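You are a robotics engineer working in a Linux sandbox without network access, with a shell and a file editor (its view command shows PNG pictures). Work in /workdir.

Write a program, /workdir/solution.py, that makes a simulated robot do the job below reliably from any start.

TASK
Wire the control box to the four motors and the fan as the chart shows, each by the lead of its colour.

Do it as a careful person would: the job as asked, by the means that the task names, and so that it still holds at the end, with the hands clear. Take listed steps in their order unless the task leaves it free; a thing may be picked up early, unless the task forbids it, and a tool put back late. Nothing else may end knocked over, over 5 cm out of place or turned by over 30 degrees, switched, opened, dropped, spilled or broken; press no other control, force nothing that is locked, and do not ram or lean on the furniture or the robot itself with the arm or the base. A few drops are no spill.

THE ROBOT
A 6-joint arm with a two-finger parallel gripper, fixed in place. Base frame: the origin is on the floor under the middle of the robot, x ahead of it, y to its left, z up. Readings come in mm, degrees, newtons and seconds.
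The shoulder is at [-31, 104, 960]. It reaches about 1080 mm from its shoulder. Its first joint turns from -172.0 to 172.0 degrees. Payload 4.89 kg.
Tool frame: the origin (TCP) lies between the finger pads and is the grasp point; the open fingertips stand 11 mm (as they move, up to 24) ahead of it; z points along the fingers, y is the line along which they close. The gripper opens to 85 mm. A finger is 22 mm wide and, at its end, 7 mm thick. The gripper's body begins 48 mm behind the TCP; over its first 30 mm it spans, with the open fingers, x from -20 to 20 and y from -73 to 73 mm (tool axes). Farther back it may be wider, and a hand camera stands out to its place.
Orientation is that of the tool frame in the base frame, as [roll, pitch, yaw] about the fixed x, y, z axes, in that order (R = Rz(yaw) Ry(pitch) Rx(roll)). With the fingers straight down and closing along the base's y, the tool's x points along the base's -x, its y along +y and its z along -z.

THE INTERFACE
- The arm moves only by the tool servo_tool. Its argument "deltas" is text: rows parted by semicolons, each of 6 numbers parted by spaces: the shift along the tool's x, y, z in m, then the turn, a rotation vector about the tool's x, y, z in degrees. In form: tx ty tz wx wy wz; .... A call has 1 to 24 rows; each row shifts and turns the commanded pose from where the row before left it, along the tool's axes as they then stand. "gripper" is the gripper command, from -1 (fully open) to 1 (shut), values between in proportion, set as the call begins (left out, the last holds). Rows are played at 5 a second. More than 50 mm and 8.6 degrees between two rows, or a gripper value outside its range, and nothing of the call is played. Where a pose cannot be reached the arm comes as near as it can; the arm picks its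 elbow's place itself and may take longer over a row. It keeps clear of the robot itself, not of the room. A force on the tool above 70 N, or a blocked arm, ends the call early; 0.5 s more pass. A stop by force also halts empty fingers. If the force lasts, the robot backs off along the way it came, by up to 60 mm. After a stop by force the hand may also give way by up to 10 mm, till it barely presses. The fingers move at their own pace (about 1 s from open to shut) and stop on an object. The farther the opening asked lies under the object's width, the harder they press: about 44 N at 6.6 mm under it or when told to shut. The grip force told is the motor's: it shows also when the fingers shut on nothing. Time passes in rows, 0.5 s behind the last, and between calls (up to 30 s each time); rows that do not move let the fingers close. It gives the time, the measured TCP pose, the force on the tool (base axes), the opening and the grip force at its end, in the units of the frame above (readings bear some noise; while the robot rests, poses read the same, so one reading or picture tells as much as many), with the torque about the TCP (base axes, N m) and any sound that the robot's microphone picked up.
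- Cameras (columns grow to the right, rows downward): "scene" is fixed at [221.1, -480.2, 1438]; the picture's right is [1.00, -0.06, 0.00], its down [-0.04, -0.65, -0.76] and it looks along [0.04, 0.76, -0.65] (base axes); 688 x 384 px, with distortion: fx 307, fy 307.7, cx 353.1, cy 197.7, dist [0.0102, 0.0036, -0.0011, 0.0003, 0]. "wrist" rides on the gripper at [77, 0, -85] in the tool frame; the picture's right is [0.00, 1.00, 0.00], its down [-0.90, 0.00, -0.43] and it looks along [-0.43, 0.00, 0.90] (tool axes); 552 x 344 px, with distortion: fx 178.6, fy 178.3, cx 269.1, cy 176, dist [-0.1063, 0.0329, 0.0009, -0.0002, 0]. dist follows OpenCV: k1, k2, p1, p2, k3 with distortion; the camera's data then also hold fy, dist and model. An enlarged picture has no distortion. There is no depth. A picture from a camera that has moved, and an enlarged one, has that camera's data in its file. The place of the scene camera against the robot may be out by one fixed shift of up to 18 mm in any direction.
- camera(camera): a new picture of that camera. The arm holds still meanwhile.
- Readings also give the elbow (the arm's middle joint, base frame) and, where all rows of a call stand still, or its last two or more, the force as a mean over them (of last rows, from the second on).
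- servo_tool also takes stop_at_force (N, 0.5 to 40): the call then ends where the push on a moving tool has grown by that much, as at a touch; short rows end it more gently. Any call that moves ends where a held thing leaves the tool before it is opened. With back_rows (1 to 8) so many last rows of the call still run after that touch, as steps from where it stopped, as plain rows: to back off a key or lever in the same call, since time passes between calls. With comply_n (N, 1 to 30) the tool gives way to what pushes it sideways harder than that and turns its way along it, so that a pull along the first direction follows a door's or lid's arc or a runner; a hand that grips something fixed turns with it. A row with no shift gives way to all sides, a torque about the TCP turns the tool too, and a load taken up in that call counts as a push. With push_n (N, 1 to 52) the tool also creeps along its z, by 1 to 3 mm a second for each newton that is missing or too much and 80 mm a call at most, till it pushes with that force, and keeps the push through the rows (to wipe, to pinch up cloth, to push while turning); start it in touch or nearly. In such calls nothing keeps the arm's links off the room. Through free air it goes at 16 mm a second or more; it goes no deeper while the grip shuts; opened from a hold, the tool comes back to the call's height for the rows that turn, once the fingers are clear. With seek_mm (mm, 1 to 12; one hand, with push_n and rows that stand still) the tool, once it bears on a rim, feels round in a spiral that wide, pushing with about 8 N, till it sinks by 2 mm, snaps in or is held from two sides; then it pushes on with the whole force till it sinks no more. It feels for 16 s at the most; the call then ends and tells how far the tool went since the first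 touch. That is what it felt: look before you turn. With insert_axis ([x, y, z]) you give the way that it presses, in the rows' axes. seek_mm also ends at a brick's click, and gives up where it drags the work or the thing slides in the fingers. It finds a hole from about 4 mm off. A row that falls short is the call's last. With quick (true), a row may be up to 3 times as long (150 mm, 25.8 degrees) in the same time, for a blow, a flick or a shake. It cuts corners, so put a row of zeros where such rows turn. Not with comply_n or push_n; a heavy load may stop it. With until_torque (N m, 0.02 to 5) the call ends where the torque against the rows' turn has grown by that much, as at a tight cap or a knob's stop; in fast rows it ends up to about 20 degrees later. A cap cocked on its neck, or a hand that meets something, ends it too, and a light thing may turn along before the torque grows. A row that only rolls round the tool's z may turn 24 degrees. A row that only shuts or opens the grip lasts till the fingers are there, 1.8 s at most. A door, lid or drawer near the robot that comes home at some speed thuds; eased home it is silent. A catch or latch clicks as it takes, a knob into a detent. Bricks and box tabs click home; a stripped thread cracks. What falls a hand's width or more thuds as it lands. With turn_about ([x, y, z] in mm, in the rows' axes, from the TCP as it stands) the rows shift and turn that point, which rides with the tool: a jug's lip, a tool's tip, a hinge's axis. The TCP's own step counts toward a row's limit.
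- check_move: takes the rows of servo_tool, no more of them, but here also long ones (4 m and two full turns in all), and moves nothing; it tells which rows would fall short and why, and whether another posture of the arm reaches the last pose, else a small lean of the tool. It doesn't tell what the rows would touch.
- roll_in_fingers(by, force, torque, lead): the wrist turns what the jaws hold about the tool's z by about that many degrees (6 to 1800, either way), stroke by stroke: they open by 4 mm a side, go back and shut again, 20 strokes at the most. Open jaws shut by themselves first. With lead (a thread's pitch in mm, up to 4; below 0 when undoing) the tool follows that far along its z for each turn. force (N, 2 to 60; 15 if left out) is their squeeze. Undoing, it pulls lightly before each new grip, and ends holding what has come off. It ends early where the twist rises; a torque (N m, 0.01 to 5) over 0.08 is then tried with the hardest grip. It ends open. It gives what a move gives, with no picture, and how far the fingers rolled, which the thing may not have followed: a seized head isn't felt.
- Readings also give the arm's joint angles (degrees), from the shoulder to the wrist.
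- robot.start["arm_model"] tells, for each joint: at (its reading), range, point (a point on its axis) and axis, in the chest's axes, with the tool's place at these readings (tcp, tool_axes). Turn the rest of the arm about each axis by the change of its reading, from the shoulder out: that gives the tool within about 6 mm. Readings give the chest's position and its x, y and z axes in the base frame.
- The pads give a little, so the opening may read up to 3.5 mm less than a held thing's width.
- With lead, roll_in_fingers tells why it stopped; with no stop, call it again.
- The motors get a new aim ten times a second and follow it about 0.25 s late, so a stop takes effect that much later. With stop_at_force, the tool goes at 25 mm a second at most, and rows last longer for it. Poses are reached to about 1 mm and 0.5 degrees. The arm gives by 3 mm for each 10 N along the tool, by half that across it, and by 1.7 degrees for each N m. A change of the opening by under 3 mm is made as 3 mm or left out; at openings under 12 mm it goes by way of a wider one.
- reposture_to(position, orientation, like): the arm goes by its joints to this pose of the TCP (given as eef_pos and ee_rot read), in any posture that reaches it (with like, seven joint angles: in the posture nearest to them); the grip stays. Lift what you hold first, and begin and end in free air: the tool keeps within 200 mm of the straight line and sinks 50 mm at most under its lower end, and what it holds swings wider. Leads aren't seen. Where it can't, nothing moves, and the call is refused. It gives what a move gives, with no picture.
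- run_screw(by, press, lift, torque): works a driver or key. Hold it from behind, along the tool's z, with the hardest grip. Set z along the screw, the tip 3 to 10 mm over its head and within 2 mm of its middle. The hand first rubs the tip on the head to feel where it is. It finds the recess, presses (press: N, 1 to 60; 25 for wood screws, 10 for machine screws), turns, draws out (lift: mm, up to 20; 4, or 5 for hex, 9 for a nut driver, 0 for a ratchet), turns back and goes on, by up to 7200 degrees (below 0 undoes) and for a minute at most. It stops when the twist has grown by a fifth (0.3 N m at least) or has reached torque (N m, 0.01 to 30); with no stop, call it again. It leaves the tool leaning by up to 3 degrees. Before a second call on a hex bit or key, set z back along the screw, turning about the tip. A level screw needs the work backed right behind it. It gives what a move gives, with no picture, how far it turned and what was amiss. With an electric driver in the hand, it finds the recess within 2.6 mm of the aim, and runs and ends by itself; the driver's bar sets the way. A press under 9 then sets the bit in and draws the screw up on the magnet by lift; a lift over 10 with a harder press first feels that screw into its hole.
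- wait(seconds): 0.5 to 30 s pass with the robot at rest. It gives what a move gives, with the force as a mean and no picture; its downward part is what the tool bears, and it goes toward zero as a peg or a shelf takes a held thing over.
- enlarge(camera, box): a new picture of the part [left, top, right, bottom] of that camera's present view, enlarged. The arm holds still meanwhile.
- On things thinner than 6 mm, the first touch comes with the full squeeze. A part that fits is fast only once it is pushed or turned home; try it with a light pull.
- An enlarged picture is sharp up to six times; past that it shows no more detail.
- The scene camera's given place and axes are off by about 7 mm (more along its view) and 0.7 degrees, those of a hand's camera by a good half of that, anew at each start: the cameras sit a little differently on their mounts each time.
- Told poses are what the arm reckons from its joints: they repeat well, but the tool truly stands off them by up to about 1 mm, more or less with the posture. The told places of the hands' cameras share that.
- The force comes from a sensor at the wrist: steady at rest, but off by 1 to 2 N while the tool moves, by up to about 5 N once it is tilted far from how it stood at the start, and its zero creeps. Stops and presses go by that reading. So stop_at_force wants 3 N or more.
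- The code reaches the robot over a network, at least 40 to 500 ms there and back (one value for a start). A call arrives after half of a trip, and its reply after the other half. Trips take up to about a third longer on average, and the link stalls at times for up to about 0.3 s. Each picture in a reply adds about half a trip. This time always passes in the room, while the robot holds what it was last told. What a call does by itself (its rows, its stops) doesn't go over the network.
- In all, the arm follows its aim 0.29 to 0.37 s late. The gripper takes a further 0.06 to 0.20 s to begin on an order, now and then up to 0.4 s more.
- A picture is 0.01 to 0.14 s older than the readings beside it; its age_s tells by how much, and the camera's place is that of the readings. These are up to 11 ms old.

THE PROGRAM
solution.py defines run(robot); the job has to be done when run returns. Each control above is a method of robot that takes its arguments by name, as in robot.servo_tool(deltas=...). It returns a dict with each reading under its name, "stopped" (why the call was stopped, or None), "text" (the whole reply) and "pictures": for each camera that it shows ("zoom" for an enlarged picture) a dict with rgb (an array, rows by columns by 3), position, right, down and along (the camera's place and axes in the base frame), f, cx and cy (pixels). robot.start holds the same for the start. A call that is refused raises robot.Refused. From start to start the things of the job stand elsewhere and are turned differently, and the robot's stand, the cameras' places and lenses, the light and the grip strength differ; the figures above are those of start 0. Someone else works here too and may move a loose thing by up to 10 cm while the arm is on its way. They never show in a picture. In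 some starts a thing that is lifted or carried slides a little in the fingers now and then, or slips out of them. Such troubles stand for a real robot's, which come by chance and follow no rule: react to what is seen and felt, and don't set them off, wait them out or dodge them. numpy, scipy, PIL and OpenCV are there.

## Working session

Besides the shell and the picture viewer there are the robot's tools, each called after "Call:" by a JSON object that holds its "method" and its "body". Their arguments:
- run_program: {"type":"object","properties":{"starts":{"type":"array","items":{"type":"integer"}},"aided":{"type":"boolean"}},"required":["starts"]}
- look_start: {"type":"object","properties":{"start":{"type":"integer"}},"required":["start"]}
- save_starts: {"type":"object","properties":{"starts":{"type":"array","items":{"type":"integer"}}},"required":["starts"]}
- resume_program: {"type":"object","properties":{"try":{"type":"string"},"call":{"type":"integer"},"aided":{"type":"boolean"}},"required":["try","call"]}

Start 0 reads:
time_s: 0.0
eef_pos: [357.6, 439.1, 1074.2]
ee_rot: [-180.0, 0.0, -179.9]
wrist_force: [0.0, 0.0, 0.0]
wrist_torque: [0.0, 0.0, 0.0]
width: 85.3
grasp_force: 0.2
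joint angles: [41.2, 3.7, 0.0, 96.3, 100.0, 90.0, 41.2]
elbow: [76.0, 22.9, 1384.0]
chest position: [0.1, -0.0, 960.0]
chest axes: [[1.0, 0.0004, 0.0], [-0.0004, 1.0, 0.0], [0.0, 0.0, 1.0]]
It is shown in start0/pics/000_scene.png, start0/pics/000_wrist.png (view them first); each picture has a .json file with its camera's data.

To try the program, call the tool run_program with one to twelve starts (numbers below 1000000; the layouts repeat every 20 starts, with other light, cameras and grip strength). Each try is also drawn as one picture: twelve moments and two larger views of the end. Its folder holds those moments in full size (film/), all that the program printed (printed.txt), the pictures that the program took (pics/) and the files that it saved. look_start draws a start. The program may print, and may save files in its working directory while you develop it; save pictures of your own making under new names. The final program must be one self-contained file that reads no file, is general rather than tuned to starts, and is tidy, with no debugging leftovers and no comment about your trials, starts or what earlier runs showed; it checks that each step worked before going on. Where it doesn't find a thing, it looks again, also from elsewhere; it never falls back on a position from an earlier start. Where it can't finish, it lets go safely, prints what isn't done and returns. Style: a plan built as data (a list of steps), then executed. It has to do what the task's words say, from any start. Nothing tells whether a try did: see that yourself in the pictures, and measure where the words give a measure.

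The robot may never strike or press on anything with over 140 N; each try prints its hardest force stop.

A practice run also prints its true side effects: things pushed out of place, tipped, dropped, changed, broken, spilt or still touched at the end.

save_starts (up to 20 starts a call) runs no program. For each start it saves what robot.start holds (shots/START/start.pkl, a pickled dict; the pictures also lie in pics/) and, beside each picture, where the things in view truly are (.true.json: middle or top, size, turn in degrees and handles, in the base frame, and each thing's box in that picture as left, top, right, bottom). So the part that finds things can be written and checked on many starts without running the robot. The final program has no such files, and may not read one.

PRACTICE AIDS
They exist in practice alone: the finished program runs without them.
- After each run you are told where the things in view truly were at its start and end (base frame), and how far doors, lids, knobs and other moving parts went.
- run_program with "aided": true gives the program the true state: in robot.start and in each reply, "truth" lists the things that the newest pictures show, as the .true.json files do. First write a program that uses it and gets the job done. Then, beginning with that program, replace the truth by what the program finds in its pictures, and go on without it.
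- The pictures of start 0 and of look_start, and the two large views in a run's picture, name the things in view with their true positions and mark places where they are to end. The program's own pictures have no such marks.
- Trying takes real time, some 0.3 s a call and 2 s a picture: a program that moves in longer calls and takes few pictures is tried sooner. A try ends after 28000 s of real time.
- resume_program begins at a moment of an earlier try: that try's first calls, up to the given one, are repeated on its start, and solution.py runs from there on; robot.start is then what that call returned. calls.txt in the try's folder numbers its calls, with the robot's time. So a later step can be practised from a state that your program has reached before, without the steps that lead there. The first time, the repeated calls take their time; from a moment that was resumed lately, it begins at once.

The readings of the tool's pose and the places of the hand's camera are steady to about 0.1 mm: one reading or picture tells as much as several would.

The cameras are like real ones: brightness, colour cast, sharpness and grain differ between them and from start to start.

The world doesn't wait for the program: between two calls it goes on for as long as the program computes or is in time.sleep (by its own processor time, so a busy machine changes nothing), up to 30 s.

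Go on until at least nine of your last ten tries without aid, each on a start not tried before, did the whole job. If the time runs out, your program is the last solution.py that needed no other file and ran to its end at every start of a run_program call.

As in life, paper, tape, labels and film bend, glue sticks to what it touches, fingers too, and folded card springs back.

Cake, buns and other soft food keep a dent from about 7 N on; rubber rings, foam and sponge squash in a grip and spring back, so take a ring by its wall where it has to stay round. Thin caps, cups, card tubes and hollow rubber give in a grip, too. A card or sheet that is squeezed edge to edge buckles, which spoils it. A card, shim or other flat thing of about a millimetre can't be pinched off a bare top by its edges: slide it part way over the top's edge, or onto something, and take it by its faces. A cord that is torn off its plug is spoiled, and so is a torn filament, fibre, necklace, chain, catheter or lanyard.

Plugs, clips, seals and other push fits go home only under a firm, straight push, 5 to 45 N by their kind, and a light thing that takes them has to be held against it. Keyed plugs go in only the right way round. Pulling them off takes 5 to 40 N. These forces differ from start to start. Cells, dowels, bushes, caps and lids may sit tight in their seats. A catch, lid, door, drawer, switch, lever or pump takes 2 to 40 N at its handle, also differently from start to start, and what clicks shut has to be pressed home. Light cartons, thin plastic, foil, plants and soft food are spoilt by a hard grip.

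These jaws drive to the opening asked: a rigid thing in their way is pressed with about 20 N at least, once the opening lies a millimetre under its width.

```bash
cd /workdir; ls -laR . | head -50; cat start0/pics/*.json; nproc; free -g; python3 -c "import sys, numpy, scipy, cv2, PIL; print(sys.version, numpy.__version__, scipy.__version__, cv2.__version__)"
```

```text
.:
total 16
drwxr-xr-x  4 agent agent 4096 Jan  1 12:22 .
drwxr-xr-x 22 root  root  4096 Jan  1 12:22 ..
drwxr-xr-x  2 agent agent 4096 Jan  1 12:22 pics
drwxr-xr-x  3 agent agent 4096 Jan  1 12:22 start0

./pics:
total 8
drwxr-xr-x 2 agent agent 4096 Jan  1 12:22 .
drwxr-xr-x 4 agent agent 4096 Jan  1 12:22 ..

./start0:
total 12
drwxr-xr-x 3 agent agent 4096 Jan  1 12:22 .
drwxr-xr-x 4 agent agent 4096 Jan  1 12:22 ..
drwxr-xr-x 2 agent agent 4096 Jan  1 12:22 pics

./start0/pics:
total 680
drwxr-xr-x 2 agent agent   4096 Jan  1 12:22 .
drwxr-xr-x 3 agent agent   4096 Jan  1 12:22 ..
-rw-r--r-- 1 agent agent    275 Jan  1  1970 000_scene.json
-rw-r--r-- 1 agent agent 413022 Jan  1  1970 000_scene.png
-rw-r--r-- 1 agent agent    274 Jan  1  1970 000_wrist.json
-rw-r--r-- 1 agent agent 262423 Jan  1  1970 000_wrist.png
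{"position": [221.1, -480.2, 1438.0], "right": [0.9984, -0.0559, 0.0], "down": [-0.0364, -0.6505, -0.7586], "along": [0.0424, 0.7575, -0.6515], "f": 307.0, "cx": 353.1, "cy": 197.7, "fy": 307.7, "dist": [0.0102, 0.0036, -0.0011, 0.0003, 0], "model": "radial", "age_s": 0.028}{"position": [281.2, 439.1, 1158.9], "right": [-0.0003, 1.0, -0.0007], "down": [0.9026, 0.0005, 0.4304], "along": [0.4304, -0.0006, -0.9026], "f": 178.6, "cx": 269.1, "cy": 176.0, "fy": 178.3, "dist": [-0.1063, 0.0329, 0.0009, -0.0002, 0], "model": "radial", "age_s": 0.035}2
               total        used        free      shared  buff/cache   available
Mem:               3           0           3           0           0           3
Swap:              0           0           0
3.13.15 (main, Aug  5 2026, 12:25:43) [GCC 15.3.0] 2.3.5 1.16.1 4.12.0
```

View /workdir/start0/pics/000_scene.png

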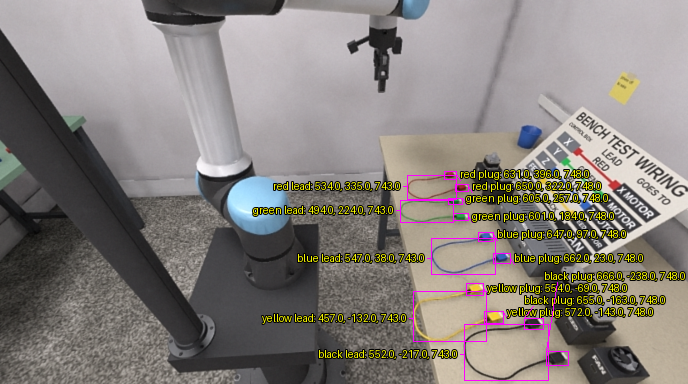

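View /workdir/start0/pics/000_wrist.png

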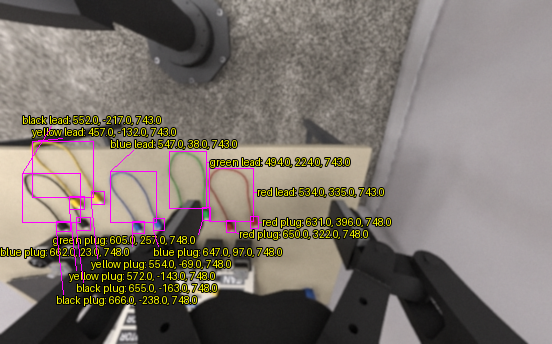

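Call:
{"method": "save_starts", "body": {"starts": [0,1,2,3,4,5,6,7,8,9,10,11,12,13,14,15,16,17,18,19]}}

```text
shots/0: start.pkl, pics/000_scene.true.json, pics/000_wrist.true.json
shots/1: start.pkl, pics/000_scene.true.json, pics/000_wrist.true.json
shots/2: start.pkl, pics/000_scene.true.json, pics/000_wrist.true.json
shots/3: start.pkl, pics/000_scene.true.json, pics/000_wrist.true.json
shots/4: start.pkl, pics/000_scene.true.json, pics/000_wrist.true.json
shots/5: start.pkl, pics/000_scene.true.json, pics/000_wrist.true.json
shots/6: start.pkl, pics/000_scene.true.json, pics/000_wrist.true.json
shots/7: start.pkl, pics/000_scene.true.json, pics/000_wrist.true.json
shots/8: start.pkl, pics/000_scene.true.json, pics/000_wrist.true.json
shots/9: start.pkl, pics/000_scene.true.json, pics/000_wrist.true.json
shots/10: start.pkl, pics/000_scene.true.json, pics/000_wrist.true.json
shots/11: start.pkl, pics/000_scene.true.json, pics/000_wrist.true.json
shots/12: start.pkl, pics/000_scene.true.json, pics/000_wrist.true.json
shots/13: start.pkl, pics/000_scene.true.json, pics/000_wrist.true.json
shots/14: start.pkl, pics/000_scene.true.json, pics/000_wrist.true.json
shots/15: start.pkl, pics/000_scene.true.json, pics/000_wrist.true.json
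shots/16: start.pkl, pics/000_scene.true.json, pics/000_wrist.true.json
shots/17: start.pkl, pics/000_scene.true.json, pics/000_wrist.true.json
shots/18: start.pkl, pics/000_scene.true.json, pics/000_wrist.true.json
shots/19: start.pkl, pics/000_scene.true.json, pics/000_wrist.true.json
```

```bash
cd /workdir; ls -R shots/0; cat shots/0/pics/000_scene.true.json; echo; python3 -c "
import pickle
s=pickle.load(open('shots/0/start.pkl','rb'))
for k,v in s.items():
    if k=='pictures':
        for c,p in v.items(): print(c,{kk:(vv if kk!='rgb' else vv.shape) for kk,vv in p.items()})
    else: print(k,v)
"
```

```text
shots/0:
pics
start.pkl

shots/0/pics:
000_scene.json
000_scene.png
000_scene.true.json
000_wrist.json
000_wrist.png
000_wrist.true.json
{"time_s": 0.0, "things": [{"name": "red lead", "centre": [534.0, 335.0, 743.0], "corners": [[475.0, 360.0, 742.0], [488.0, 288.0, 742.0], [631.0, 317.0, 748.0], [612.0, 392.0, 748.0]], "top_z": 748.0, "box": [407, 175, 456, 199]}, {"name": "red plug", "centre": [631.0, 396.0, 748.0], "size": [18.0, 16.0, 44.0], "yaw": -78.0, "tilt": 90, "foot_top_z": [740.0, 756.0], "box": [444, 171, 456, 179]}, {"name": "red plug", "centre": [650.0, 322.0, 748.0], "size": [18.0, 16.0, 44.0], "yaw": -76.0, "tilt": 90, "foot_top_z": [740.0, 756.0], "box": [455, 184, 468, 191]}, {"name": "green lead", "centre": [494.0, 224.0, 743.0], "corners": [[430.0, 199.0, 742.0], [581.0, 186.0, 748.0], [585.0, 257.0, 748.0], [436.0, 257.0, 742.0]], "top_z": 748.0, "box": [400, 200, 453, 222]}, {"name": "green plug", "centre": [605.0, 257.0, 748.0], "size": [18.0, 16.0, 44.0], "yaw": -90.0, "tilt": 90, "foot_top_z": [740.0, 756.0], "box": [448, 198, 462, 204]}, {"name": "green plug", "centre": [601.0, 184.0, 748.0], "size": [18.0, 16.0, 44.0], "yaw": -95.0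, "tilt": 90, "foot_top_z": [740.0, 756.0], "box": [453, 213, 468, 220]}, {"name": "blue lead", "centre": [547.0, 38.0, 743.0], "corners": [[482.0, 57.0, 742.0], [493.0, -6.0, 742.0], [642.0, 19.0, 748.0], [627.0, 93.0, 748.0]], "top_z": 748.0, "box": [431, 238, 495, 274]}, {"name": "blue plug", "centre": [647.0, 97.0, 748.0], "size": [18.0, 16.0, 44.0], "yaw": -79.0, "tilt": 90, "foot_top_z": [740.0, 756.0], "box": [478, 232, 493, 241]}, {"name": "blue plug", "centre": [662.0, 23.0, 748.0], "size": [18.0, 16.0, 44.0], "yaw": -79.0, "tilt": 90, "foot_top_z": [740.0, 756.0], "box": [493, 253, 510, 263]}, {"name": "yellow lead", "centre": [457.0, -132.0, 743.0], "corners": [[397.0, -108.0, 742.0], [405.0, -177.0, 742.0], [553.0, -148.0, 748.0], [535.0, -74.0, 748.0]], "top_z": 748.0, "box": [413, 291, 486, 341]}, {"name": "yellow plug", "centre": [554.0, -69.0, 748.0], "size": [18.0, 16.0, 44.0], "yaw": -77.0, "tilt": 90, "foot_top_z": [740.0, 756.0], "box": [466, 283, 483, 295]}, {"name": "yellow plug", "centre": [572.0, -143.0, 748.0], "size": [18.0, 16.0, 44.0], "yaw": -77.0, "tilt": 90, "foot_top_z": [740.0, 756.0], "box": [484, 311, 503, 323]}, {"name": "black lead", "centre": [552.0, -217.0, 743.0], "corners": [[489.0, -194.0, 742.0], [495.0, -253.0, 742.0], [646.0, -241.0, 748.0], [635.0, -166.0, 748.0]], "top_z": 748.0, "box": [464, 324, 548, 380]}, {"name": "black plug", "centre": [655.0, -163.0, 748.0], "size": [18.0, 16.0, 44.0], "yaw": -81.0, "tilt": 90, "foot_top_z": [740.0, 756.0], "box": [524, 318, 543, 329]}, {"name": "black plug", "centre": [666.0, -238.0, 748.0], "size": [18.0, 16.0, 44.0], "yaw": -81.0, "tilt": 90, "foot_top_z": [740.0, 756.0], "box": [546, 351, 568, 365]}]}
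stopped None
text time_s: 0.0
eef_pos: [357.6, 439.1, 1074.2]
ee_rot: [-180.0, 0.0, -179.9]
wrist_force: [0.0, 0.0, 0.0]
wrist_torque: [0.0, 0.0, 0.0]
width: 85.3
grasp_force: 0.2
joint angles: [41.2, 3.7, 0.0, 96.3, 100.0, 90.0, 41.2]
elbow: [76.0, 22.9, 1384.0]
chest position: [0.1, -0.0, 960.0]
chest axes: [[1.0, 0.0004, 0.0], [-0.0004, 1.0, 0.0], [0.0, 0.0, 1.0]]
time_s 0.0
eef_pos [357.6, 439.1, 1074.2]
ee_rot [-180.0, 0.0, -179.9]
wrist_force [0.0, 0.0, 0.0]
wrist_torque [0.0, 0.0, 0.0]
width 85.3
grasp_force 0.2
joint angles [41.2, 3.7, 0.0, 96.3, 100.0, 90.0, 41.2]
elbow [76.0, 22.9, 1384.0]
chest position [0.1, -0.0, 960.0]
chest axes [[1.0, 0.0004, 0.0], [-0.0004, 1.0, 0.0], [0.0, 0.0, 1.0]]
scene {'position': array([ 221.1, -480.2, 1438. ]), 'right': array([ 0.9984, -0.0559,  0.    ]), 'down': array([-0.0364, -0.6505, -0.7586]), 'along': array([ 0.0424,  0.7575, -0.6515]), 'f': 307.0, 'cx': 353.1, 'cy': 197.7, 'fy': 307.7, 'dist': array([ 0.0102,  0.0036, -0.0011,  0.0003,  0.    ]), 'model': 'radial', 'age_s': 0.028, 'rgb': (384, 688, 3)}
wrist {'position': array([ 281.2,  439.1, 1158.9]), 'right': array([-3.e-04,  1.e+00, -7.e-04]), 'down': array([9.026e-01, 5.000e-04, 4.304e-01]), 'along': array([ 4.304e-01, -6.000e-04, -9.026e-01]), 'f': 178.6, 'cx': 269.1, 'cy': 176.0, 'fy': 178.3, 'dist': array([-0.1063,  0.0329,  0.0009, -0.0002,  0.    ]), 'model': 'radial', 'age_s': 0.035, 'rgb': (344, 552, 3)}
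arm_model {'at': [41.2, 3.66, 0.0, 96.32, 99.99, 89.99, 41.15], 'range': [[-170.0, 170.0], [-95.0, 112.0], [0.0, 0.0], [2.0, 164.0], [-66.0, 273.0], [-170.0, 170.0], [-175.0, 175.0]], 'point': [[60.0, 0.0, 0.0], [-30.9, 103.8, 0.0], [-30.9, 103.8, 0.0], [75.8, 23.1, 424.1], [366.3, 277.4, 356.2], [282.6, 373.0, 356.2], [357.9, 438.9, 256.2]], 'axis': [[0.0, 0.0, 1.0], [-0.6587, 0.7524, 0.0], [0.0, 0.0, 0.0], [-0.6587, 0.7524, 0.0], [0.6587, -0.7524, 0.0], [-0.7524, -0.6587, -0.0002], [0.0, 0.0003, -1.0]], 'slides': [False, False, False, False, False, False, False], 'tcp': [357.9, 438.9, 114.2], 'tool_axes': [[-1.0, -0.0008, 0.0], [-0.0008, 1.0, 0.0003], [0.0, 0.0003, -1.0]]}
```

```bash
cd /workdir; cat > montage.py <<'E'
import pickle, numpy as np, cv2, sys
ims=[]
for i in range(20):
    s=pickle.load(open(f'shots/{i}/start.pkl','rb'))
    im=s['pictures']['scene']['rgb'].copy()
    cv2.putText(im,str(i),(5,25),0,0.9,(255,0,0),2)
    ims.append(im)
    p=s['pictures']['scene'];w=s['pictures']['wrist']
    print(i,s['eef_pos'],s['ee_rot'],s['chest position'],np.round(p['position']),np.round(p['along'],2),im.shape,p['f'],w['rgb'].shape,w['f'],np.round(w['dist'],3))
for k in range(4):
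    sub=ims[k*6:(k+1)*6]
    if not sub: break
    while len(sub)<6: sub.append(np.zeros_like(ims[0]))
    sub=[cv2.resize(x,(688,384)) for x in sub]
    m=np.vstack([np.hstack(sub[j*2:j*2+2]) for j in range(3)])
    cv2.imwrite(f'pics/m{k}.png',m[:,:,::-1])
E
python3 montage.py
```

```text
0 [357.6, 439.1, 1074.2] [-180.0, 0.0, -179.9] [0.1, -0.0, 960.0] [ 221. -480. 1438.] [ 0.04  0.76 -0.65] (384, 688, 3) 307.0 (344, 552, 3) 178.6 [-0.106  0.033  0.001 -0.     0.   ]
1 [527.7, 68.1, 1081.9] [180.0, 0.0, -180.0] [0.2, -0.1, 960.1] [  65.  639. 1437.] [ 0.58 -0.42 -0.69] (384, 688, 3) 264.6 (344, 552, 3) 178.6 [-0.106  0.033  0.001 -0.     0.   ]
2 [555.8, 141.5, 1014.6] [-180.0, 0.0, 180.0] [-0.1, 0.1, 959.8] [  72. -642. 1444.] [ 0.86  0.3  -0.42] (384, 688, 3) 295.2 (344, 552, 3) 178.6 [-0.106  0.033  0.001 -0.     0.   ]
3 [555.9, 96.4, 1107.4] [180.0, 0.1, -179.9] [0.1, 0.0, 959.9] [  72.  651. 1282.] [ 0.86  0.04 -0.51] (384, 688, 3) 209.4 (344, 552, 3) 178.6 [-0.106  0.033  0.001 -0.     0.   ]
4 [345.8, 313.9, 1106.3] [-180.0, 0.0, -180.0] [-0.1, -0.1, 960.1] [ 397. -482. 1276.] [-0.12  0.68 -0.73] (384, 688, 3) 209.4 (344, 552, 3) 178.6 [-0.106  0.033  0.001 -0.     0.   ]
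5 [384.5, 410.2, 1038.4] [-179.9, 0.1, 180.0] [0.1, -0.0, 960.1] [  53. -625. 1286.] [ 0.1   0.94 -0.33] (384, 688, 3) 279.1 (344, 552, 3) 178.6 [-0.106  0.033  0.001 -0.     0.   ]
6 [452.2, -299.8, 1094.5] [-179.8, 0.0, -179.8] [0.0, 0.1, 960.0] [  73.  500. 1283.] [ 0.88 -0.   -0.47] (384, 688, 3) 209.4 (344, 552, 3) 178.6 [-0.106  0.033  0.001 -0.     0.   ]
7 [530.6, 181.1, 1046.5] [-180.0, -0.1, 180.0] [-0.1, -0.1, 960.1] [  46.  634. 1438.] [-0.14 -0.62 -0.78] (384, 688, 3) 209.4 (344, 552, 3) 178.6 [-0.106  0.033  0.001 -0.     0.   ]
8 [407.0, -282.5, 1060.8] [-180.0, 0.0, 180.0] [-0.0, 0.0, 960.0] [ 409.  631. 1280.] [ 0.34 -0.73 -0.59] (384, 688, 3) 304.0 (344, 552, 3) 178.6 [-0.106  0.033  0.001 -0.     0.   ]
9 [445.2, -288.5, 1022.4] [180.0, 0.0, -180.0] [-0.1, -0.1, 960.0] [ 412.  634. 1438.] [ 0.45 -0.63 -0.63] (384, 688, 3) 282.2 (344, 552, 3) 178.6 [-0.106  0.033  0.001 -0.     0.   ]
10 [422.8, -279.4, 1054.2] [-180.0, 0.0, 180.0] [-0.1, -0.1, 960.1] [  46.  631. 1438.] [-0.17 -0.73 -0.67] (384, 688, 3) 241.5 (344, 552, 3) 178.6 [-0.106  0.033  0.001 -0.     0.   ]
11 [558.7, 42.2, 1021.3] [-180.0, 0.0, 180.0] [0.0, 0.1, 960.2] [ 416.  638. 1278.] [ 0.61 -0.45 -0.66] (384, 688, 3) 289.6 (344, 552, 3) 178.6 [-0.106  0.033  0.001 -0.     0.   ]
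12 [361.5, 270.5, 1021.8] [180.0, 0.0, -179.9] [0.2, 0.0, 960.1] [ 220. -627. 1282.] [ 0.01  0.87 -0.49] (384, 688, 3) 255.6 (344, 552, 3) 178.6 [-0.106  0.033  0.001 -0.     0.   ]
13 [500.8, -376.8, 1032.3] [-180.0, 0.0, 180.0] [0.2, 0.1, 960.0] [  67.  632. 1286.] [ 0.65 -0.68 -0.35] (384, 688, 3) 293.8 (344, 552, 3) 178.6 [-0.106  0.033  0.001 -0.     0.   ]
14 [576.1, -76.0, 1063.0] [-180.0, 0.0, -179.9] [-0.1, -0.1, 960.1] [ 224. -481. 1278.] [ 0.15  0.74 -0.65] (384, 688, 3) 299.2 (344, 552, 3) 178.6 [-0.106  0.033  0.001 -0.     0.   ]
15 [554.3, -91.7, 1039.9] [-180.0, 0.1, 179.9] [-0.2, -0.1, 959.9] [ 414.  488. 1276.] [ 0.54 -0.45 -0.71] (384, 688, 3) 243.9 (344, 552, 3) 178.6 [-0.106  0.033  0.001 -0.     0.   ]
16 [301.2, 350.6, 1039.0] [-180.0, 0.0, -179.9] [0.1, 0.0, 960.0] [ 414. -484. 1280.] [ 0.53  0.62 -0.58] (384, 688, 3) 259.7 (344, 552, 3) 178.6 [-0.106  0.033  0.001 -0.     0.   ]
17 [471.7, -273.6, 1075.1] [-180.0, 0.0, 180.0] [0.1, 0.0, 960.0] [ 416.  637. 1438.] [ 0.59 -0.49 -0.64] (384, 688, 3) 247.7 (344, 552, 3) 178.6 [-0.106  0.033  0.001 -0.     0.   ]
18 [559.8, 37.6, 1058.0] [179.9, 0.1, -179.9] [0.1, 0.1, 959.9] [ 220. -632. 1436.] [ 0.02  0.69 -0.72] (384, 688, 3) 243.7 (344, 552, 3) 178.6 [-0.106  0.033  0.001 -0.     0.   ]
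19 [635.9, -16.0, 1105.9] [-180.0, 0.0, -180.0] [-0.0, 0.0, 960.0] [ 393.  629. 1281.] [-0.26 -0.8  -0.54] (384, 688, 3) 262.2 (344, 552, 3) 178.6 [-0.106  0.033  0.001 -0.     0.   ]
```

View /workdir/pics/m0.png

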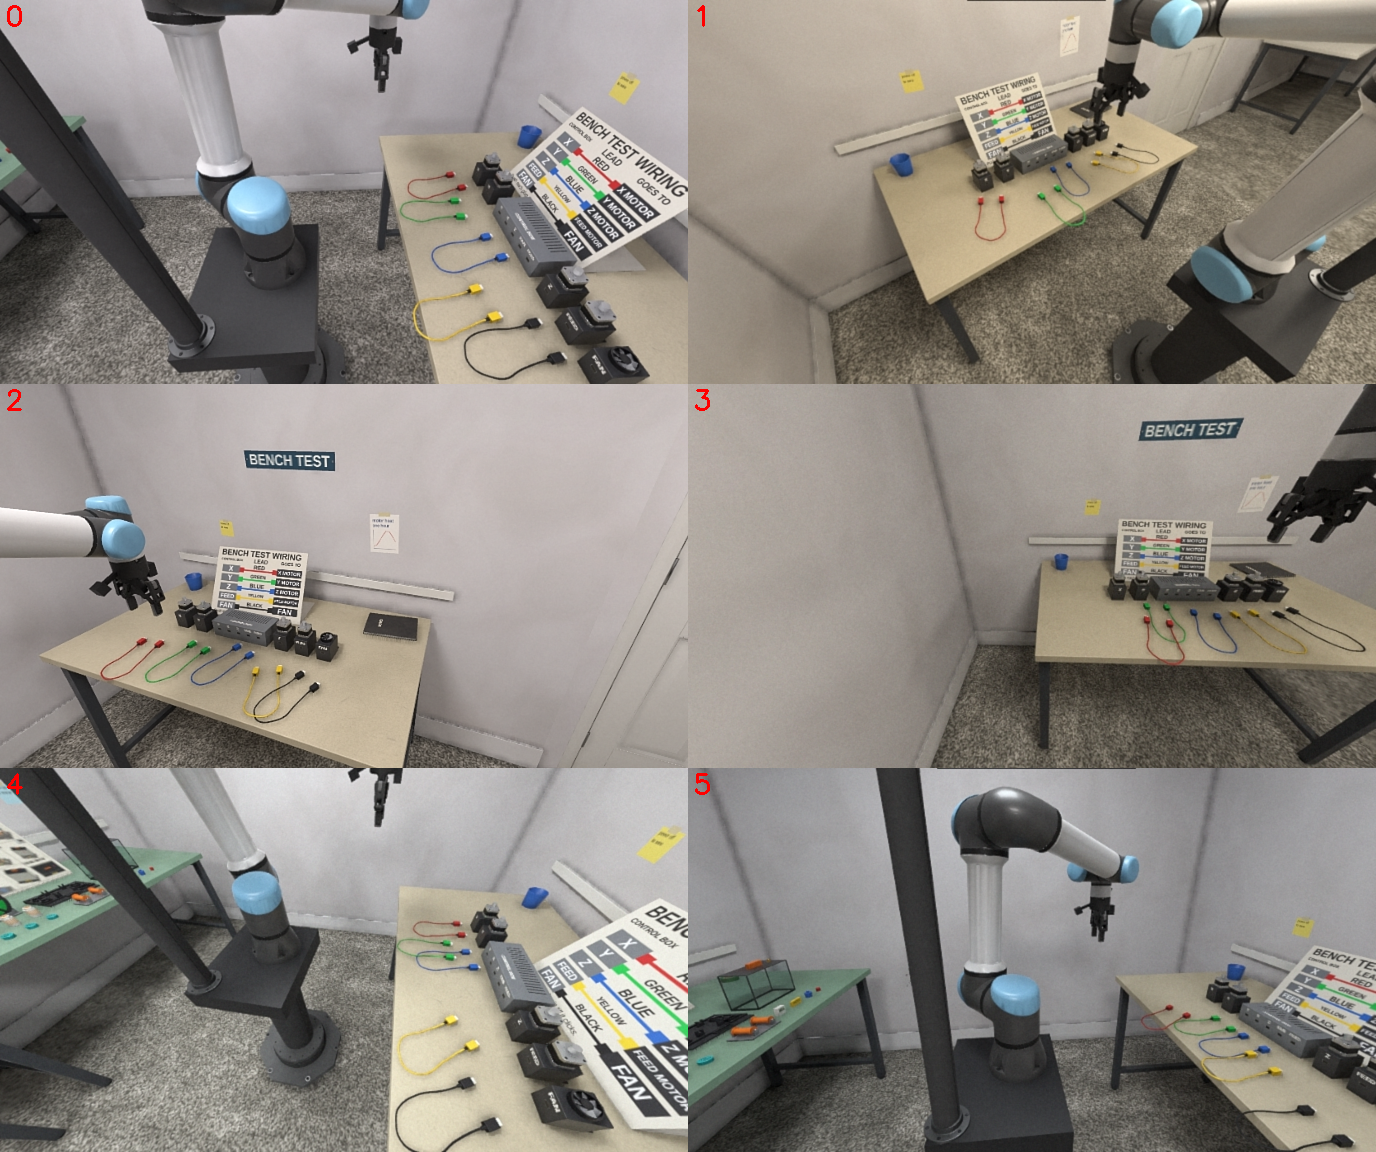

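View /workdir/pics/m1.png

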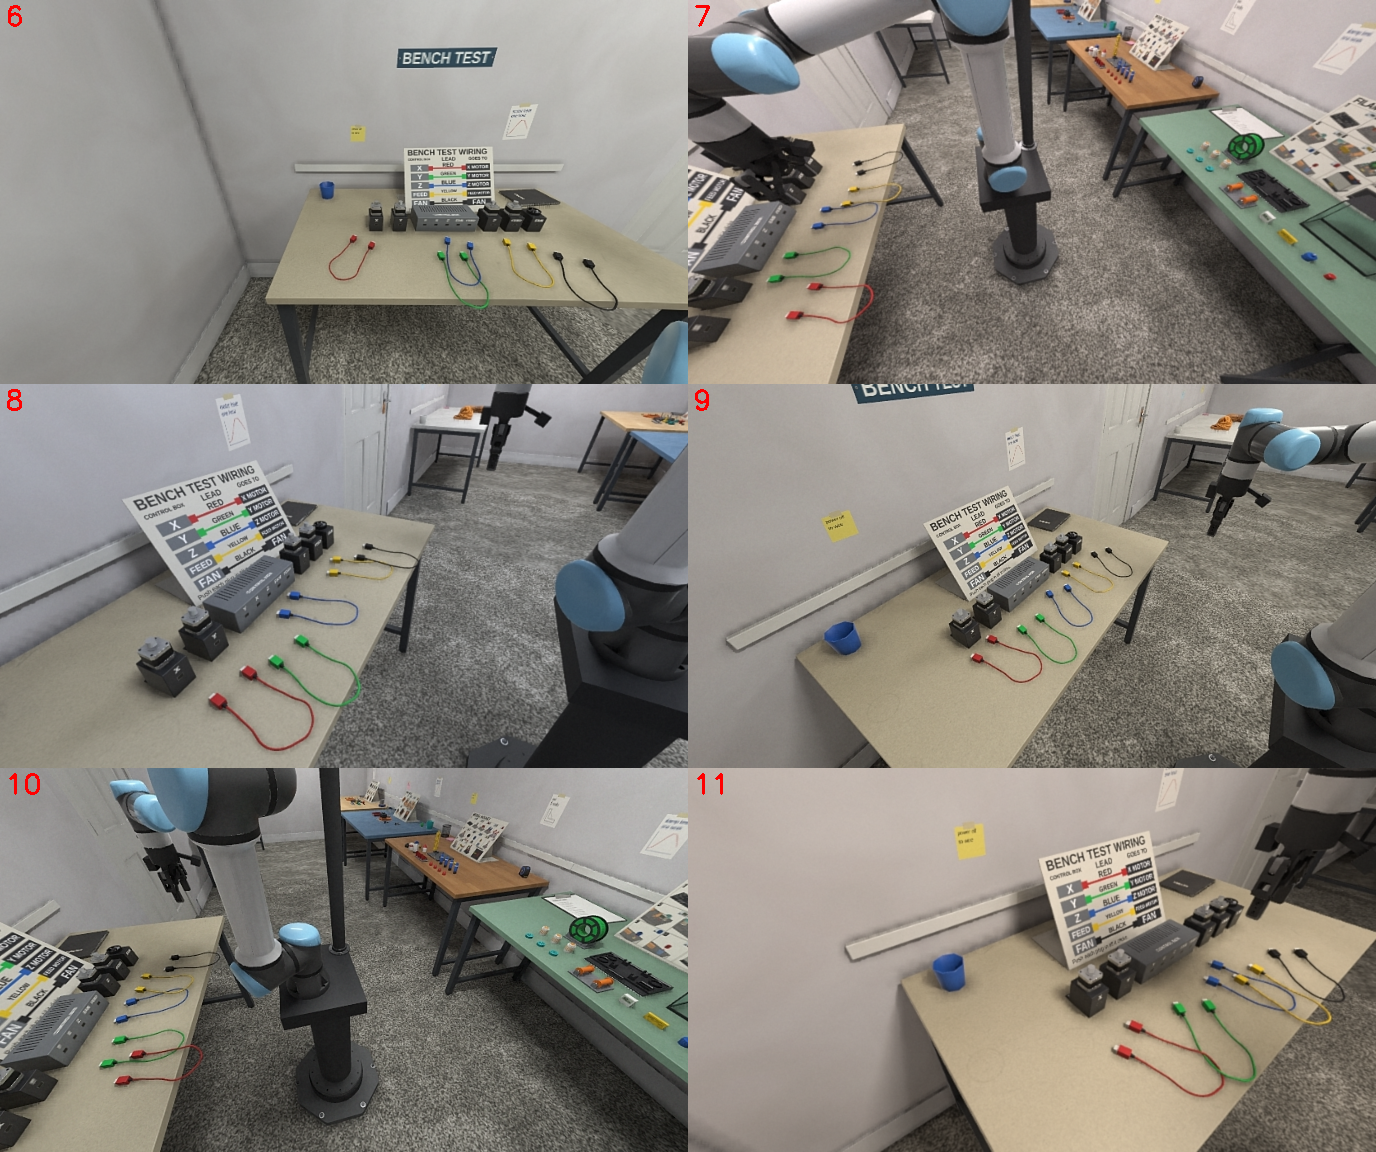

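View /workdir/pics/m2.png

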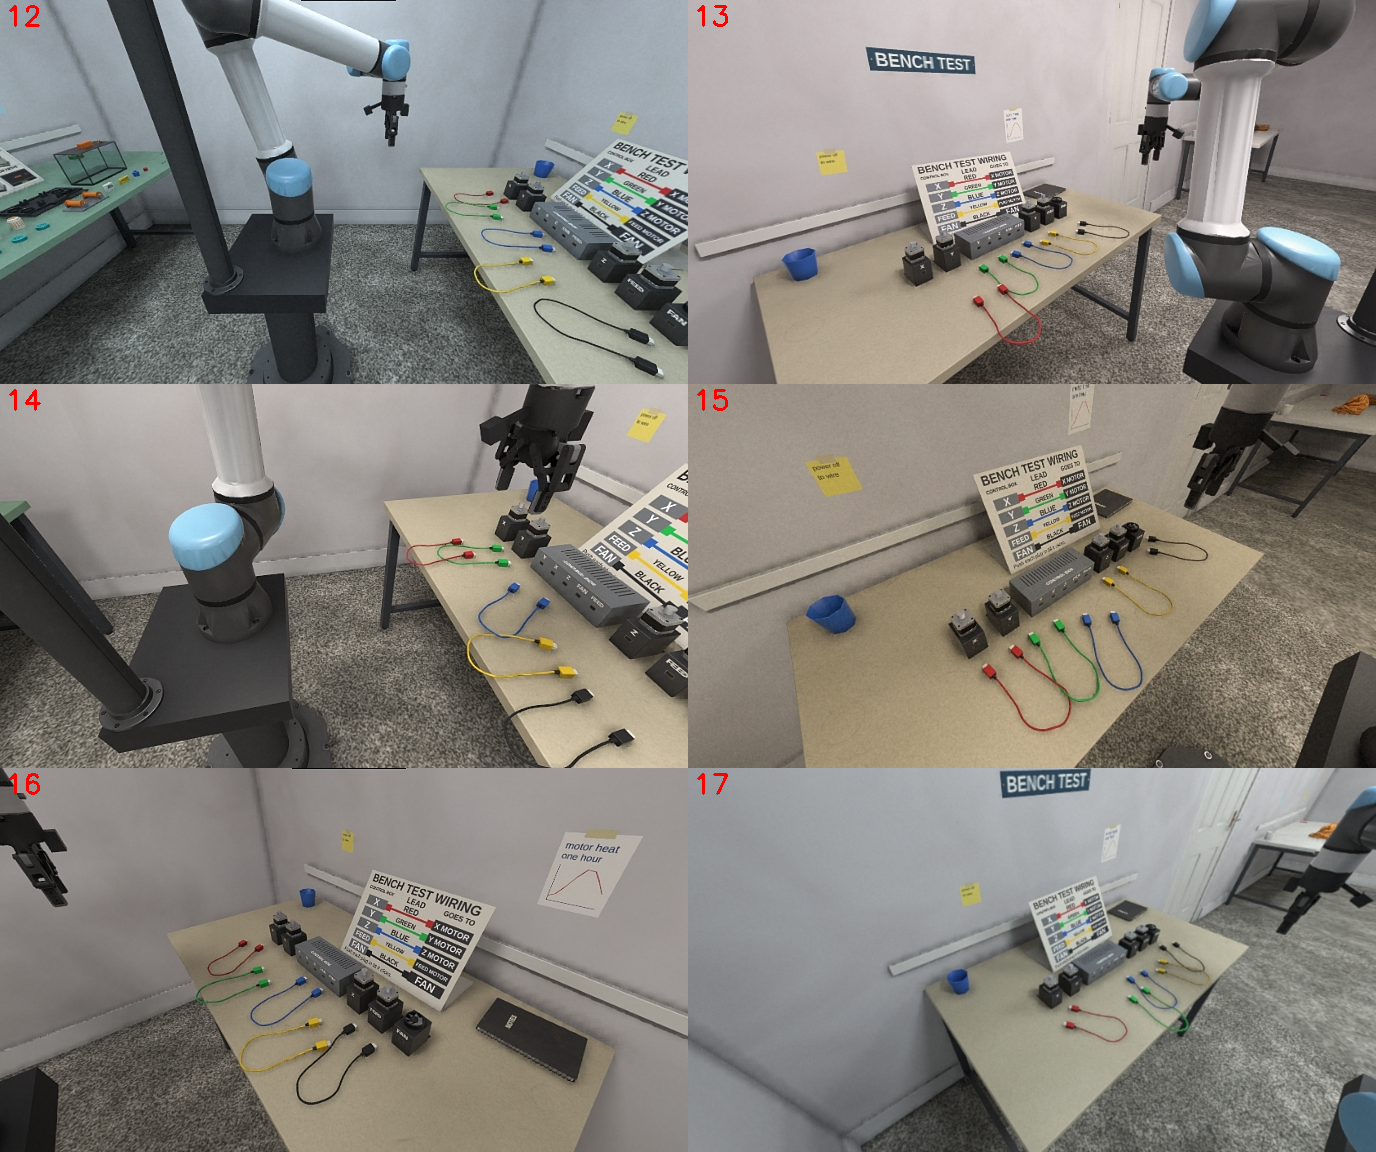

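```bash
cd /workdir; python3 - <<'E'
import json
for i in range(20):
    seen={}
    names=set()
    for cam in ['scene','wrist']:
        t=json.load(open(f'shots/{i}/pics/000_{cam}.true.json'))
        for th in t['things']:
            names.add(th['name'])
            if 'plug' in th['name']:
                seen[(th['name'][:3],tuple(th['centre']))]=(th['yaw'],th['tilt'])
    print(i,' '.join(f"{k[0]}({k[1][0]:.0f},{k[1][1]:.0f},{k[1][2]:.0f};{v[0]+90:.0f})" for k,v in seen.items()), [n for n in names if 'plug' not in n and 'lead' not in n])
E
```

```text
0 red(631,396,748;12) red(650,322,748;14) gre(605,257,748;0) gre(601,184,748;-5) blu(647,97,748;11) blu(662,23,748;11) yel(554,-69,748;13) yel(572,-143,748;13) bla(655,-163,748;9) bla(666,-238,748;9) []
1 red(764,412,748;-29) red(727,346,748;-29) gre(655,213,748;0) gre(654,137,748;0) blu(759,78,748;-11) blu(745,4,748;-11) yel(689,-98,748;36) yel(733,-160,748;34) bla(689,-220,748;34) bla(723,-289,748;25) []
2 red(677,418,748;8) red(687,343,748;8) gre(725,228,748;-10) gre(712,153,748;-10) blu(766,58,748;-18) blu(742,-14,748;-18) yel(680,-86,748;23) yel(712,-155,748;24) bla(713,-230,748;-23) bla(681,-298,748;-21) []
3 red(678,291,748;-14) red(660,217,748;-14) gre(761,259,748;-4) gre(756,183,748;-4) blu(726,94,748;-16) blu(705,21,748;-16) yel(717,-51,748;9) yel(729,-126,748;9) bla(723,-209,748;20) bla(748,-281,748;20) []
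4 red(702,324,748;5) red(708,248,748;5) gre(644,187,748;0) gre(646,111,748;-1) blu(706,148,748;8) blu(717,73,748;8) yel(612,-146,748;32) yel(653,-210,748;32) bla(624,-301,748;25) bla(656,-369,748;25) []
5 red(689,350,748;24) red(720,280,748;24) gre(815,248,748;2) gre(817,172,748;2) blu(827,129,748;4) blu(832,53,748;4) yel(770,34,748;4) yel(774,-42,748;4) bla(727,-170,748;-2) bla(724,-246,748;-2) []
6 red(704,502,748;-29) red(668,435,748;-29) gre(616,200,748;-2) gre(614,124,748;-2) blu(695,148,748;-21) blu(668,77,748;-21) yel(687,-67,748;-19) yel(663,-139,748;-19) bla(618,-193,748;-25) bla(586,-262,748;-25) []
7 red(696,370,748;-17) red(674,297,748;-17) gre(796,242,748;-5) gre(790,167,748;-5) blu(750,60,748;0) blu(749,-15,748;-4) yel(683,-28,748;2) yel(679,-105,748;-2) bla(678,-207,748;23) bla(708,-277,748;23) []
8 red(773,411,748;-8) red(762,336,748;-8) gre(727,289,748;-13) gre(710,215,748;-13) blu(799,153,748;13) blu(817,79,748;13) yel(770,-64,748;20) yel(795,-136,748;20) bla(729,-179,748;6) bla(732,-259,748;1) []
9 red(860,348,748;10) red(873,273,748;10) gre(822,188,748;-12) gre(806,114,748;-12) blu(849,-4,748;-28) blu(813,-71,748;-28) yel(866,-144,748;-5) yel(860,-219,748;-5) bla(838,-333,748;-28) bla(802,-400,748;-28) []
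10 red(586,190,748;-8) red(580,114,748;-8) gre(649,124,748;-5) gre(651,47,748;-2) blu(681,-41,748;11) blu(682,-117,748;14) yel(673,-175,748;-21) yel(679,-250,748;-18) bla(605,-276,748;0) bla(604,-352,748;0) []
11 red(599,294,748;22) red(627,224,748;20) gre(599,100,748;-28) gre(563,36,748;-30) blu(604,-54,748;13) blu(632,-127,748;16) yel(563,-119,748;-5) yel(558,-195,748;-7) bla(560,-309,748;-36) bla(515,-370,748;-36) ['wiring chart']
12 red(844,380,748;21) red(871,309,748;21) gre(801,261,748;-17) gre(778,188,748;-17) blu(864,81,748;-13) blu(847,7,748;-13) yel(743,-51,748;10) yel(757,-126,748;10) bla(846,-281,748;-38) bla(799,-341,748;-38) []
13 red(622,303,748;-7) red(614,228,748;-7) gre(734,205,748;0) gre(733,129,748;0) blu(724,79,748;16) blu(745,6,748;16) yel(707,-47,748;20) yel(732,-118,748;20) bla(664,-204,748;31) bla(702,-270,748;31) []
14 red(705,254,748;0) red(707,178,748;1) gre(810,195,748;-18) gre(786,123,748;-18) blu(752,16,748;28) blu(788,-50,748;27) yel(708,-162,749;-30) yel(700,-232,748;-12) bla(694,-281,748;5) bla(700,-357,748;5) []
15 red(651,416,748;7) red(651,341,748;7) gre(650,287,748;-8) gre(641,213,748;-10) blu(608,144,748;-30) blu(565,81,748;-33) yel(663,-12,748;2) yel(666,-88,748;2) bla(659,-250,748;36) bla(703,-312,748;36) []
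16 red(661,420,748;25) red(693,351,748;25) gre(633,227,748;-11) gre(618,152,748;-11) blu(711,90,748;5) blu(718,14,748;5) yel(648,-76,748;-19) yel(623,-148,748;-19) bla(704,-151,748;-4) bla(699,-227,748;-4) []
17 red(766,237,748;32) red(806,172,748;32) gre(701,-25,748;-2) gre(699,-101,748;-2) blu(770,-108,748;-9) blu(758,-183,748;-9) yel(722,-252,748;26) yel(751,-313,748;27) bla(807,-411,748;-14) bla(781,-482,748;-19) []
18 red(604,318,748;5) red(610,242,748;5) gre(705,116,748;4) gre(710,40,748;4) blu(650,-61,748;22) blu(679,-131,748;18) yel(639,-165,748;13) yel(645,-252,748;7) bla(712,-260,748;-21) bla(680,-329,748;-25) []
19 red(612,277,748;-2) red(609,201,748;-2) gre(648,110,748;-4) gre(642,34,748;-4) blu(701,-33,748;-6) blu(693,-109,748;-6) yel(626,-156,748;-27) yel(592,-224,748;-27) bla(640,-286,748;3) bla(644,-362,748;3) []
```

```bash
cd /workdir; cat > base.py <<'E'
import numpy as np, cv2, pickle, time
from scipy.spatial.transform import Rotation as Rot

def pose(r):
    return np.array(r['eef_pos'],float), Rot.from_euler('xyz', r['ee_rot'], degrees=True).as_matrix()
def toolR(yaw=0., pitch=0.):
    # pitch>0: fingers lean forward (towards +x)
    return Rot.from_euler('z',yaw,degrees=True).as_matrix()@Rot.from_euler('y',-pitch,degrees=True).as_matrix()@np.diag([-1.,1,-1])
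class Arm:
    def __init__(s,robot):
        s.robot=robot; s.r=robot.start; s.p,s.R=pose(s.r); s.n=0
    def rows(s,way,step=45.,turn=8.):
        p,R=s.p,s.R; out=[]
        for q,Q in way:
            q=np.array(q,float); Q=R if Q is None else Q
            w=Rot.from_matrix(R.T@Q).as_rotvec()
            n=max(1,int(np.ceil(max(np.linalg.norm(q-p)/step,np.degrees(np.linalg.norm(w))/turn))))
            d=(q-p)/n
            for i in range(n):
                out.append(list(R.T@d/1000)+list(np.degrees(w/n)))
                R=R@Rot.from_rotvec(w/n).as_matrix()
            p=q
        return out,p,R
    def go(s,way,step=45.,turn=8.,still=0,**kw):
        out,p,R=s.rows(way,step,turn)
        out+= [[0]*6]*still
        for i in range(0,len(out),24):
            s.r=s.robot.servo_tool(deltas=';'.join(' '.join(f'{v:.6f}' for v in r) for r in out[i:i+24]),**kw)
            if s.r['stopped']: break
        s.p,s.R=pose(s.r)
        return s.r
E
cat base.py > solution.py; cat >> solution.py <<'E'
def run(robot):
    a=Arm(robot)
    out=[]
    for y in (300,100,-100):
        r=a.go([((600,y,960),toolR(0,0))])
        print(r['text'], list(r['pictures']))
        out.append(r)
    for y in (-100,50,200,300):
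        r=a.go([((640,y,830),toolR(0,20))])
        print(r['text'])
        out.append(r)
        r=robot.enlarge(camera='wrist',box=[138,40,414,212])
        print(r['text'], r['pictures']['zoom']['rgb'].shape)
        out.append(r)
    pickle.dump(out,open('out.pkl','wb'))
E
```

```text
(no output)
```

Call:
{"method": "run_program", "body": {"starts": [0], "aided": true}}

```text
start 0: the program ran to its end; ended at 15 s after 11 calls; force stops 0; side effects: none; picture: runs/002_start0/film.png
truly, at the start (base frame, mm): red lead middle [534.0, 335.0, 743.0]; red plug middle [631.0, 396.0, 748.0], turned -78.0 degrees; red plug middle [650.0, 322.0, 748.0], turned -76.0 degrees; green lead middle [494.0, 224.0, 743.0]; green plug middle [605.0, 257.0, 748.0], turned -90.0 degrees; green plug middle [601.0, 184.0, 748.0], turned -95.0 degrees; blue lead middle [547.0, 38.0, 743.0]; blue plug middle [647.0, 97.0, 748.0], turned -79.0 degrees; blue plug middle [662.0, 23.0, 748.0], turned -79.0 degrees; yellow lead middle [457.0, -132.0, 743.0]; yellow plug middle [554.0, -69.0, 748.0], turned -77.0 degrees; yellow plug middle [572.0, -143.0, 748.0], turned -77.0 degrees; black lead middle [552.0, -217.0, 743.0]; black plug middle [655.0, -163.0, 748.0], turned -81.0 degrees; black plug middle [666.0, -238.0, 748.0], turned -81.0 degrees
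truly, at the end (base frame, mm): red lead middle [534.0, 335.0, 743.0]; red plug middle [631.0, 396.0, 748.0], turned -78.0 degrees; red plug middle [650.0, 322.0, 748.0], turned -76.0 degrees; green lead middle [494.0, 224.0, 743.0]; green plug middle [605.0, 257.0, 748.0], turned -90.0 degrees; green plug middle [601.0, 184.0, 748.0], turned -95.0 degrees; blue lead middle [547.0, 38.0, 743.0]; blue plug middle [647.0, 97.0, 748.0], turned -79.0 degrees; blue plug middle [662.0, 23.0, 748.0], turned -79.0 degrees; yellow lead middle [457.0, -132.0, 743.0]; yellow plug middle [554.0, -69.0, 748.0], turned -77.0 degrees; yellow plug middle [572.0, -143.0, 748.0], turned -77.0 degrees; black lead middle [552.0, -217.0, 743.0]; black plug middle [655.0, -163.0, 748.0], turned -81.0 degrees; black plug middle [666.0, -238.0, 748.0], turned -81.0 degrees; wiring chart middle [933.0, 177.0, 873.0], turned -90.0 degrees
urn about the tool's z of: [170.0, -170.0]
chest position: [0.1, -0.0, 960.0]
chest axes: [[1.0, -0.0001, 0.0], [0.0001, 1.0, 0.0], [0.0, 0.0, 1.0]] []
time_s: 6.3
eef_pos: [598.2, -99.2, 960.3]
ee_rot: [179.9, 0.0, -179.9]
wrist_force: [0.3, 0.7, 0.5]
wrist_torque: [-0.1, 0.03, 0.0]
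width: 85.3
grasp_force: 0.0
joint angles: [-24.6, 10.9, 0.0, 105.7, 116.5, 89.9, -24.7]
elbow: [136.0, -27.0, 1377.0]
joints allow a turn about the tool's z of: [200.0, -150.0]
chest position: [0.1, -0.0, 960.0]
chest axes: [[1.0, -0.0001, 0.0], [0.0001, 1.0, 0.0], [0.0, 0.0, 1.0]] []
time_s: 7.9
eef_pos: [641.6, -101.1, 830.6]
ee_rot: [-179.6, 19.9, 179.8]
wrist_force: [-0.1, -0.8, 0.9]
wrist_torque: [0.11, 0.01, 0.04]
width: 85.3
grasp_force: 0.0
joint angles: [-26.5, 23.8, 0.0, 121.3, 163.3, 81.7, -24.9]
elbow: [217.0, -70.1, 1348.9]
joints allow a turn about the tool's z of: [200.0, -150.0]
chest position: [0.1, -0.1, 960.0]
chest axes: [[1.0, 0.0, 0.0], [0.0, 1.0, 0.0001], [0.0, -0.0001, 1.0]]
1.83 times; it has an f, cx and cy of its own (347, 552, 3)
time_s: 10.0
eef_pos: [639.0, 50.6, 829.8]
ee_rot: [179.7, 20.1, 179.9]
wrist_force: [0.0, -1.0, 0.7]
wrist_torque: [0.15, 0.02, 0.03]
width: 85.3
grasp_force: 0.0
joint angles: [-9.9, 23.5, 0.0, 123.0, 166.2, 86.4, -9.2]
elbow: [228.2, -22.0, 1349.9]
joints allow a turn about the tool's z of: [180.0, -160.0]
chest position: [0.1, -0.1, 960.0]
chest axes: [[1.0, 0.0002, -0.0001], [-0.0002, 1.0, 0.0001], [0.0001, -0.0001, 1.0]]
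1.83 times; it has an f, cx and cy of its own (347, 552, 3)
time_s: 12.9
eef_pos: [640.0, 199.8, 829.8]
ee_rot: [-180.0, 20.0, -179.9]
wrist_force: [0.6, -1.4, 0.5]
wrist_torque: [0.18, 0.04, 0.06]
width: 85.3
grasp_force: 0.2
joint angles: [7.4, 26.9, 0.0, 116.7, 163.5, 92.5, 6.9]
elbow: [250.1, 32.1, 1338.9]
joints allow a turn about the tool's z of: [160.0, -180.0]
chest position: [0.1, -0.0, 960.0]
chest axes: [[1.0, 0.0, 0.0], [0.0, 1.0, 0.0], [0.0, 0.0, 1.0]]
1.83 times; it has an f, cx and cy of its own (347, 552, 3)
time_s: 14.7
eef_pos: [640.5, 299.8, 829.8]
ee_rot: [-179.8, 20.0, -180.0]
wrist_force: [0.0, -0.6, 0.3]
wrist_torque: [0.1, -0.02, 0.01]
width: 85.3
grasp_force: 0.0
joint angles: [17.8, 30.9, 0.0, 108.9, 159.0, 96.2, 16.7]
elbow: [265.8, 72.9, 1323.9]
joints allow a turn about the tool's z of: [150.0, -190.0]
chest position: [0.1, 0.1, 960.0]
chest axes: [[1.0, 0.0001, 0.0], [-0.0001, 1.0, -0.0001], [0.0, 0.0001, 1.0]]
1.83 times; it has an f, cx and cy of its own (347, 552, 3)
```

```bash
cd /workdir; ls -R runs/002_start0; cat runs/002_start0/calls.txt; head -30 runs/002_start0/printed.txt; cat > mont.py <<'E'
import sys, cv2, numpy as np
def mont(files,out,cols=2,scale=1.0):
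    ims=[cv2.imread(f) if isinstance(f,str) else f for f in files]
    ims=[cv2.resize(i,None,fx=scale,fy=scale,interpolation=cv2.INTER_CUBIC if scale>1 else cv2.INTER_AREA) for i in ims]
    h=max(i.shape[0] for i in ims);w=max(i.shape[1] for i in ims)
    rows=(len(ims)+cols-1)//cols
    M=np.zeros((rows*h,cols*w,3),np.uint8)
    for k,i in enumerate(ims):
        M[k//cols*h:k//cols*h+i.shape[0],k%cols*w:k%cols*w+i.shape[1]]=i
        if isinstance(files[k],str): cv2.putText(M,files[k].split('/')[-1][:-4],(k%cols*w+3,k//cols*h+14),0,0.45,(0,0,255),1)
    cv2.imwrite(out,M)
if __name__=='__main__':
    mont(sys.argv[4:],sys.argv[1],int(sys.argv[2]),float(sys.argv[3]))
E
python3 mont.py pics/a.png 2 1.3 runs/002_start0/pics/*zoom*.png
```

```text
runs/002_start0:
calls.txt
film
film.png
out.pkl
pics
printed.txt
solution.py

runs/002_start0/film:
00_0s.png
01_0s.png
02_6s.png
03_6s.png
04_6s.png
05_6s.png
06_13s.png
07_13s.png
08_13s.png
09_13s.png
10_15s.png
11_15s.png

runs/002_start0/pics:
000_scene.json
000_scene.png
000_wrist.json
000_wrist.png
006_zoom.json
006_zoom.png
008_zoom.json
008_zoom.png
011_zoom.json
011_zoom.png
013_zoom.json
013_zoom.png
1 2.3 s servo_tool
2 4.3 s servo_tool
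3 6.3 s servo_tool
4 7.9 s servo_tool
5 8.2 s enlarge
6 10.0 s servo_tool
7 10.2 s enlarge
8 12.9 s servo_tool
9 13.1 s enlarge
10 14.7 s servo_tool
11 14.9 s enlarge
time_s: 2.3
eef_pos: [600.0, 299.3, 960.2]
ee_rot: [-180.0, -0.1, -179.9]
wrist_force: [-0.1, 0.7, 0.2]
wrist_torque: [-0.11, 0.0, 0.0]
width: 85.3
grasp_force: 0.1
joint angles: [16.4, 19.8, 0.0, 93.9, 113.7, 89.9, 16.4]
elbow: [196.1, 47.1, 1359.9]
joints allow a turn about the tool's z of: [150.0, -190.0]
chest position: [0.1, -0.0, 960.0]
chest axes: [[1.0, -0.0001, 0.0], [0.0001, 1.0, 0.0], [0.0, 0.0, 1.0]] []
time_s: 4.3
eef_pos: [600.0, 99.6, 959.8]
ee_rot: [179.9, 0.0, -179.9]
wrist_force: [-0.1, 0.6, 0.1]
wrist_torque: [-0.1, -0.01, -0.02]
width: 85.3
grasp_force: 0.0
joint angles: [-3.7, 11.1, 0.0, 105.5, 116.5, 89.9, -3.8]
elbow: [142.0, 2.1, 1377.0]
joints allow a turn about the tool's z of: [170.0, -170.0]
chest position: [0.1, -0.0, 960.0]
chest axes: [[1.0, -0.0001, 0.0], [0.0001, 1.0, 0.0], [0.0, 0.0, 1.0]] []
time_s: 6.3
eef_pos: [598.2, -99.2, 960.3]
ee_rot: [179.9, 0.0, -179.9]
wrist_force: [0.3, 0.7, 0.5]
wrist_torque: [-0.1, 0.03, 0.0]
width: 85.3
```

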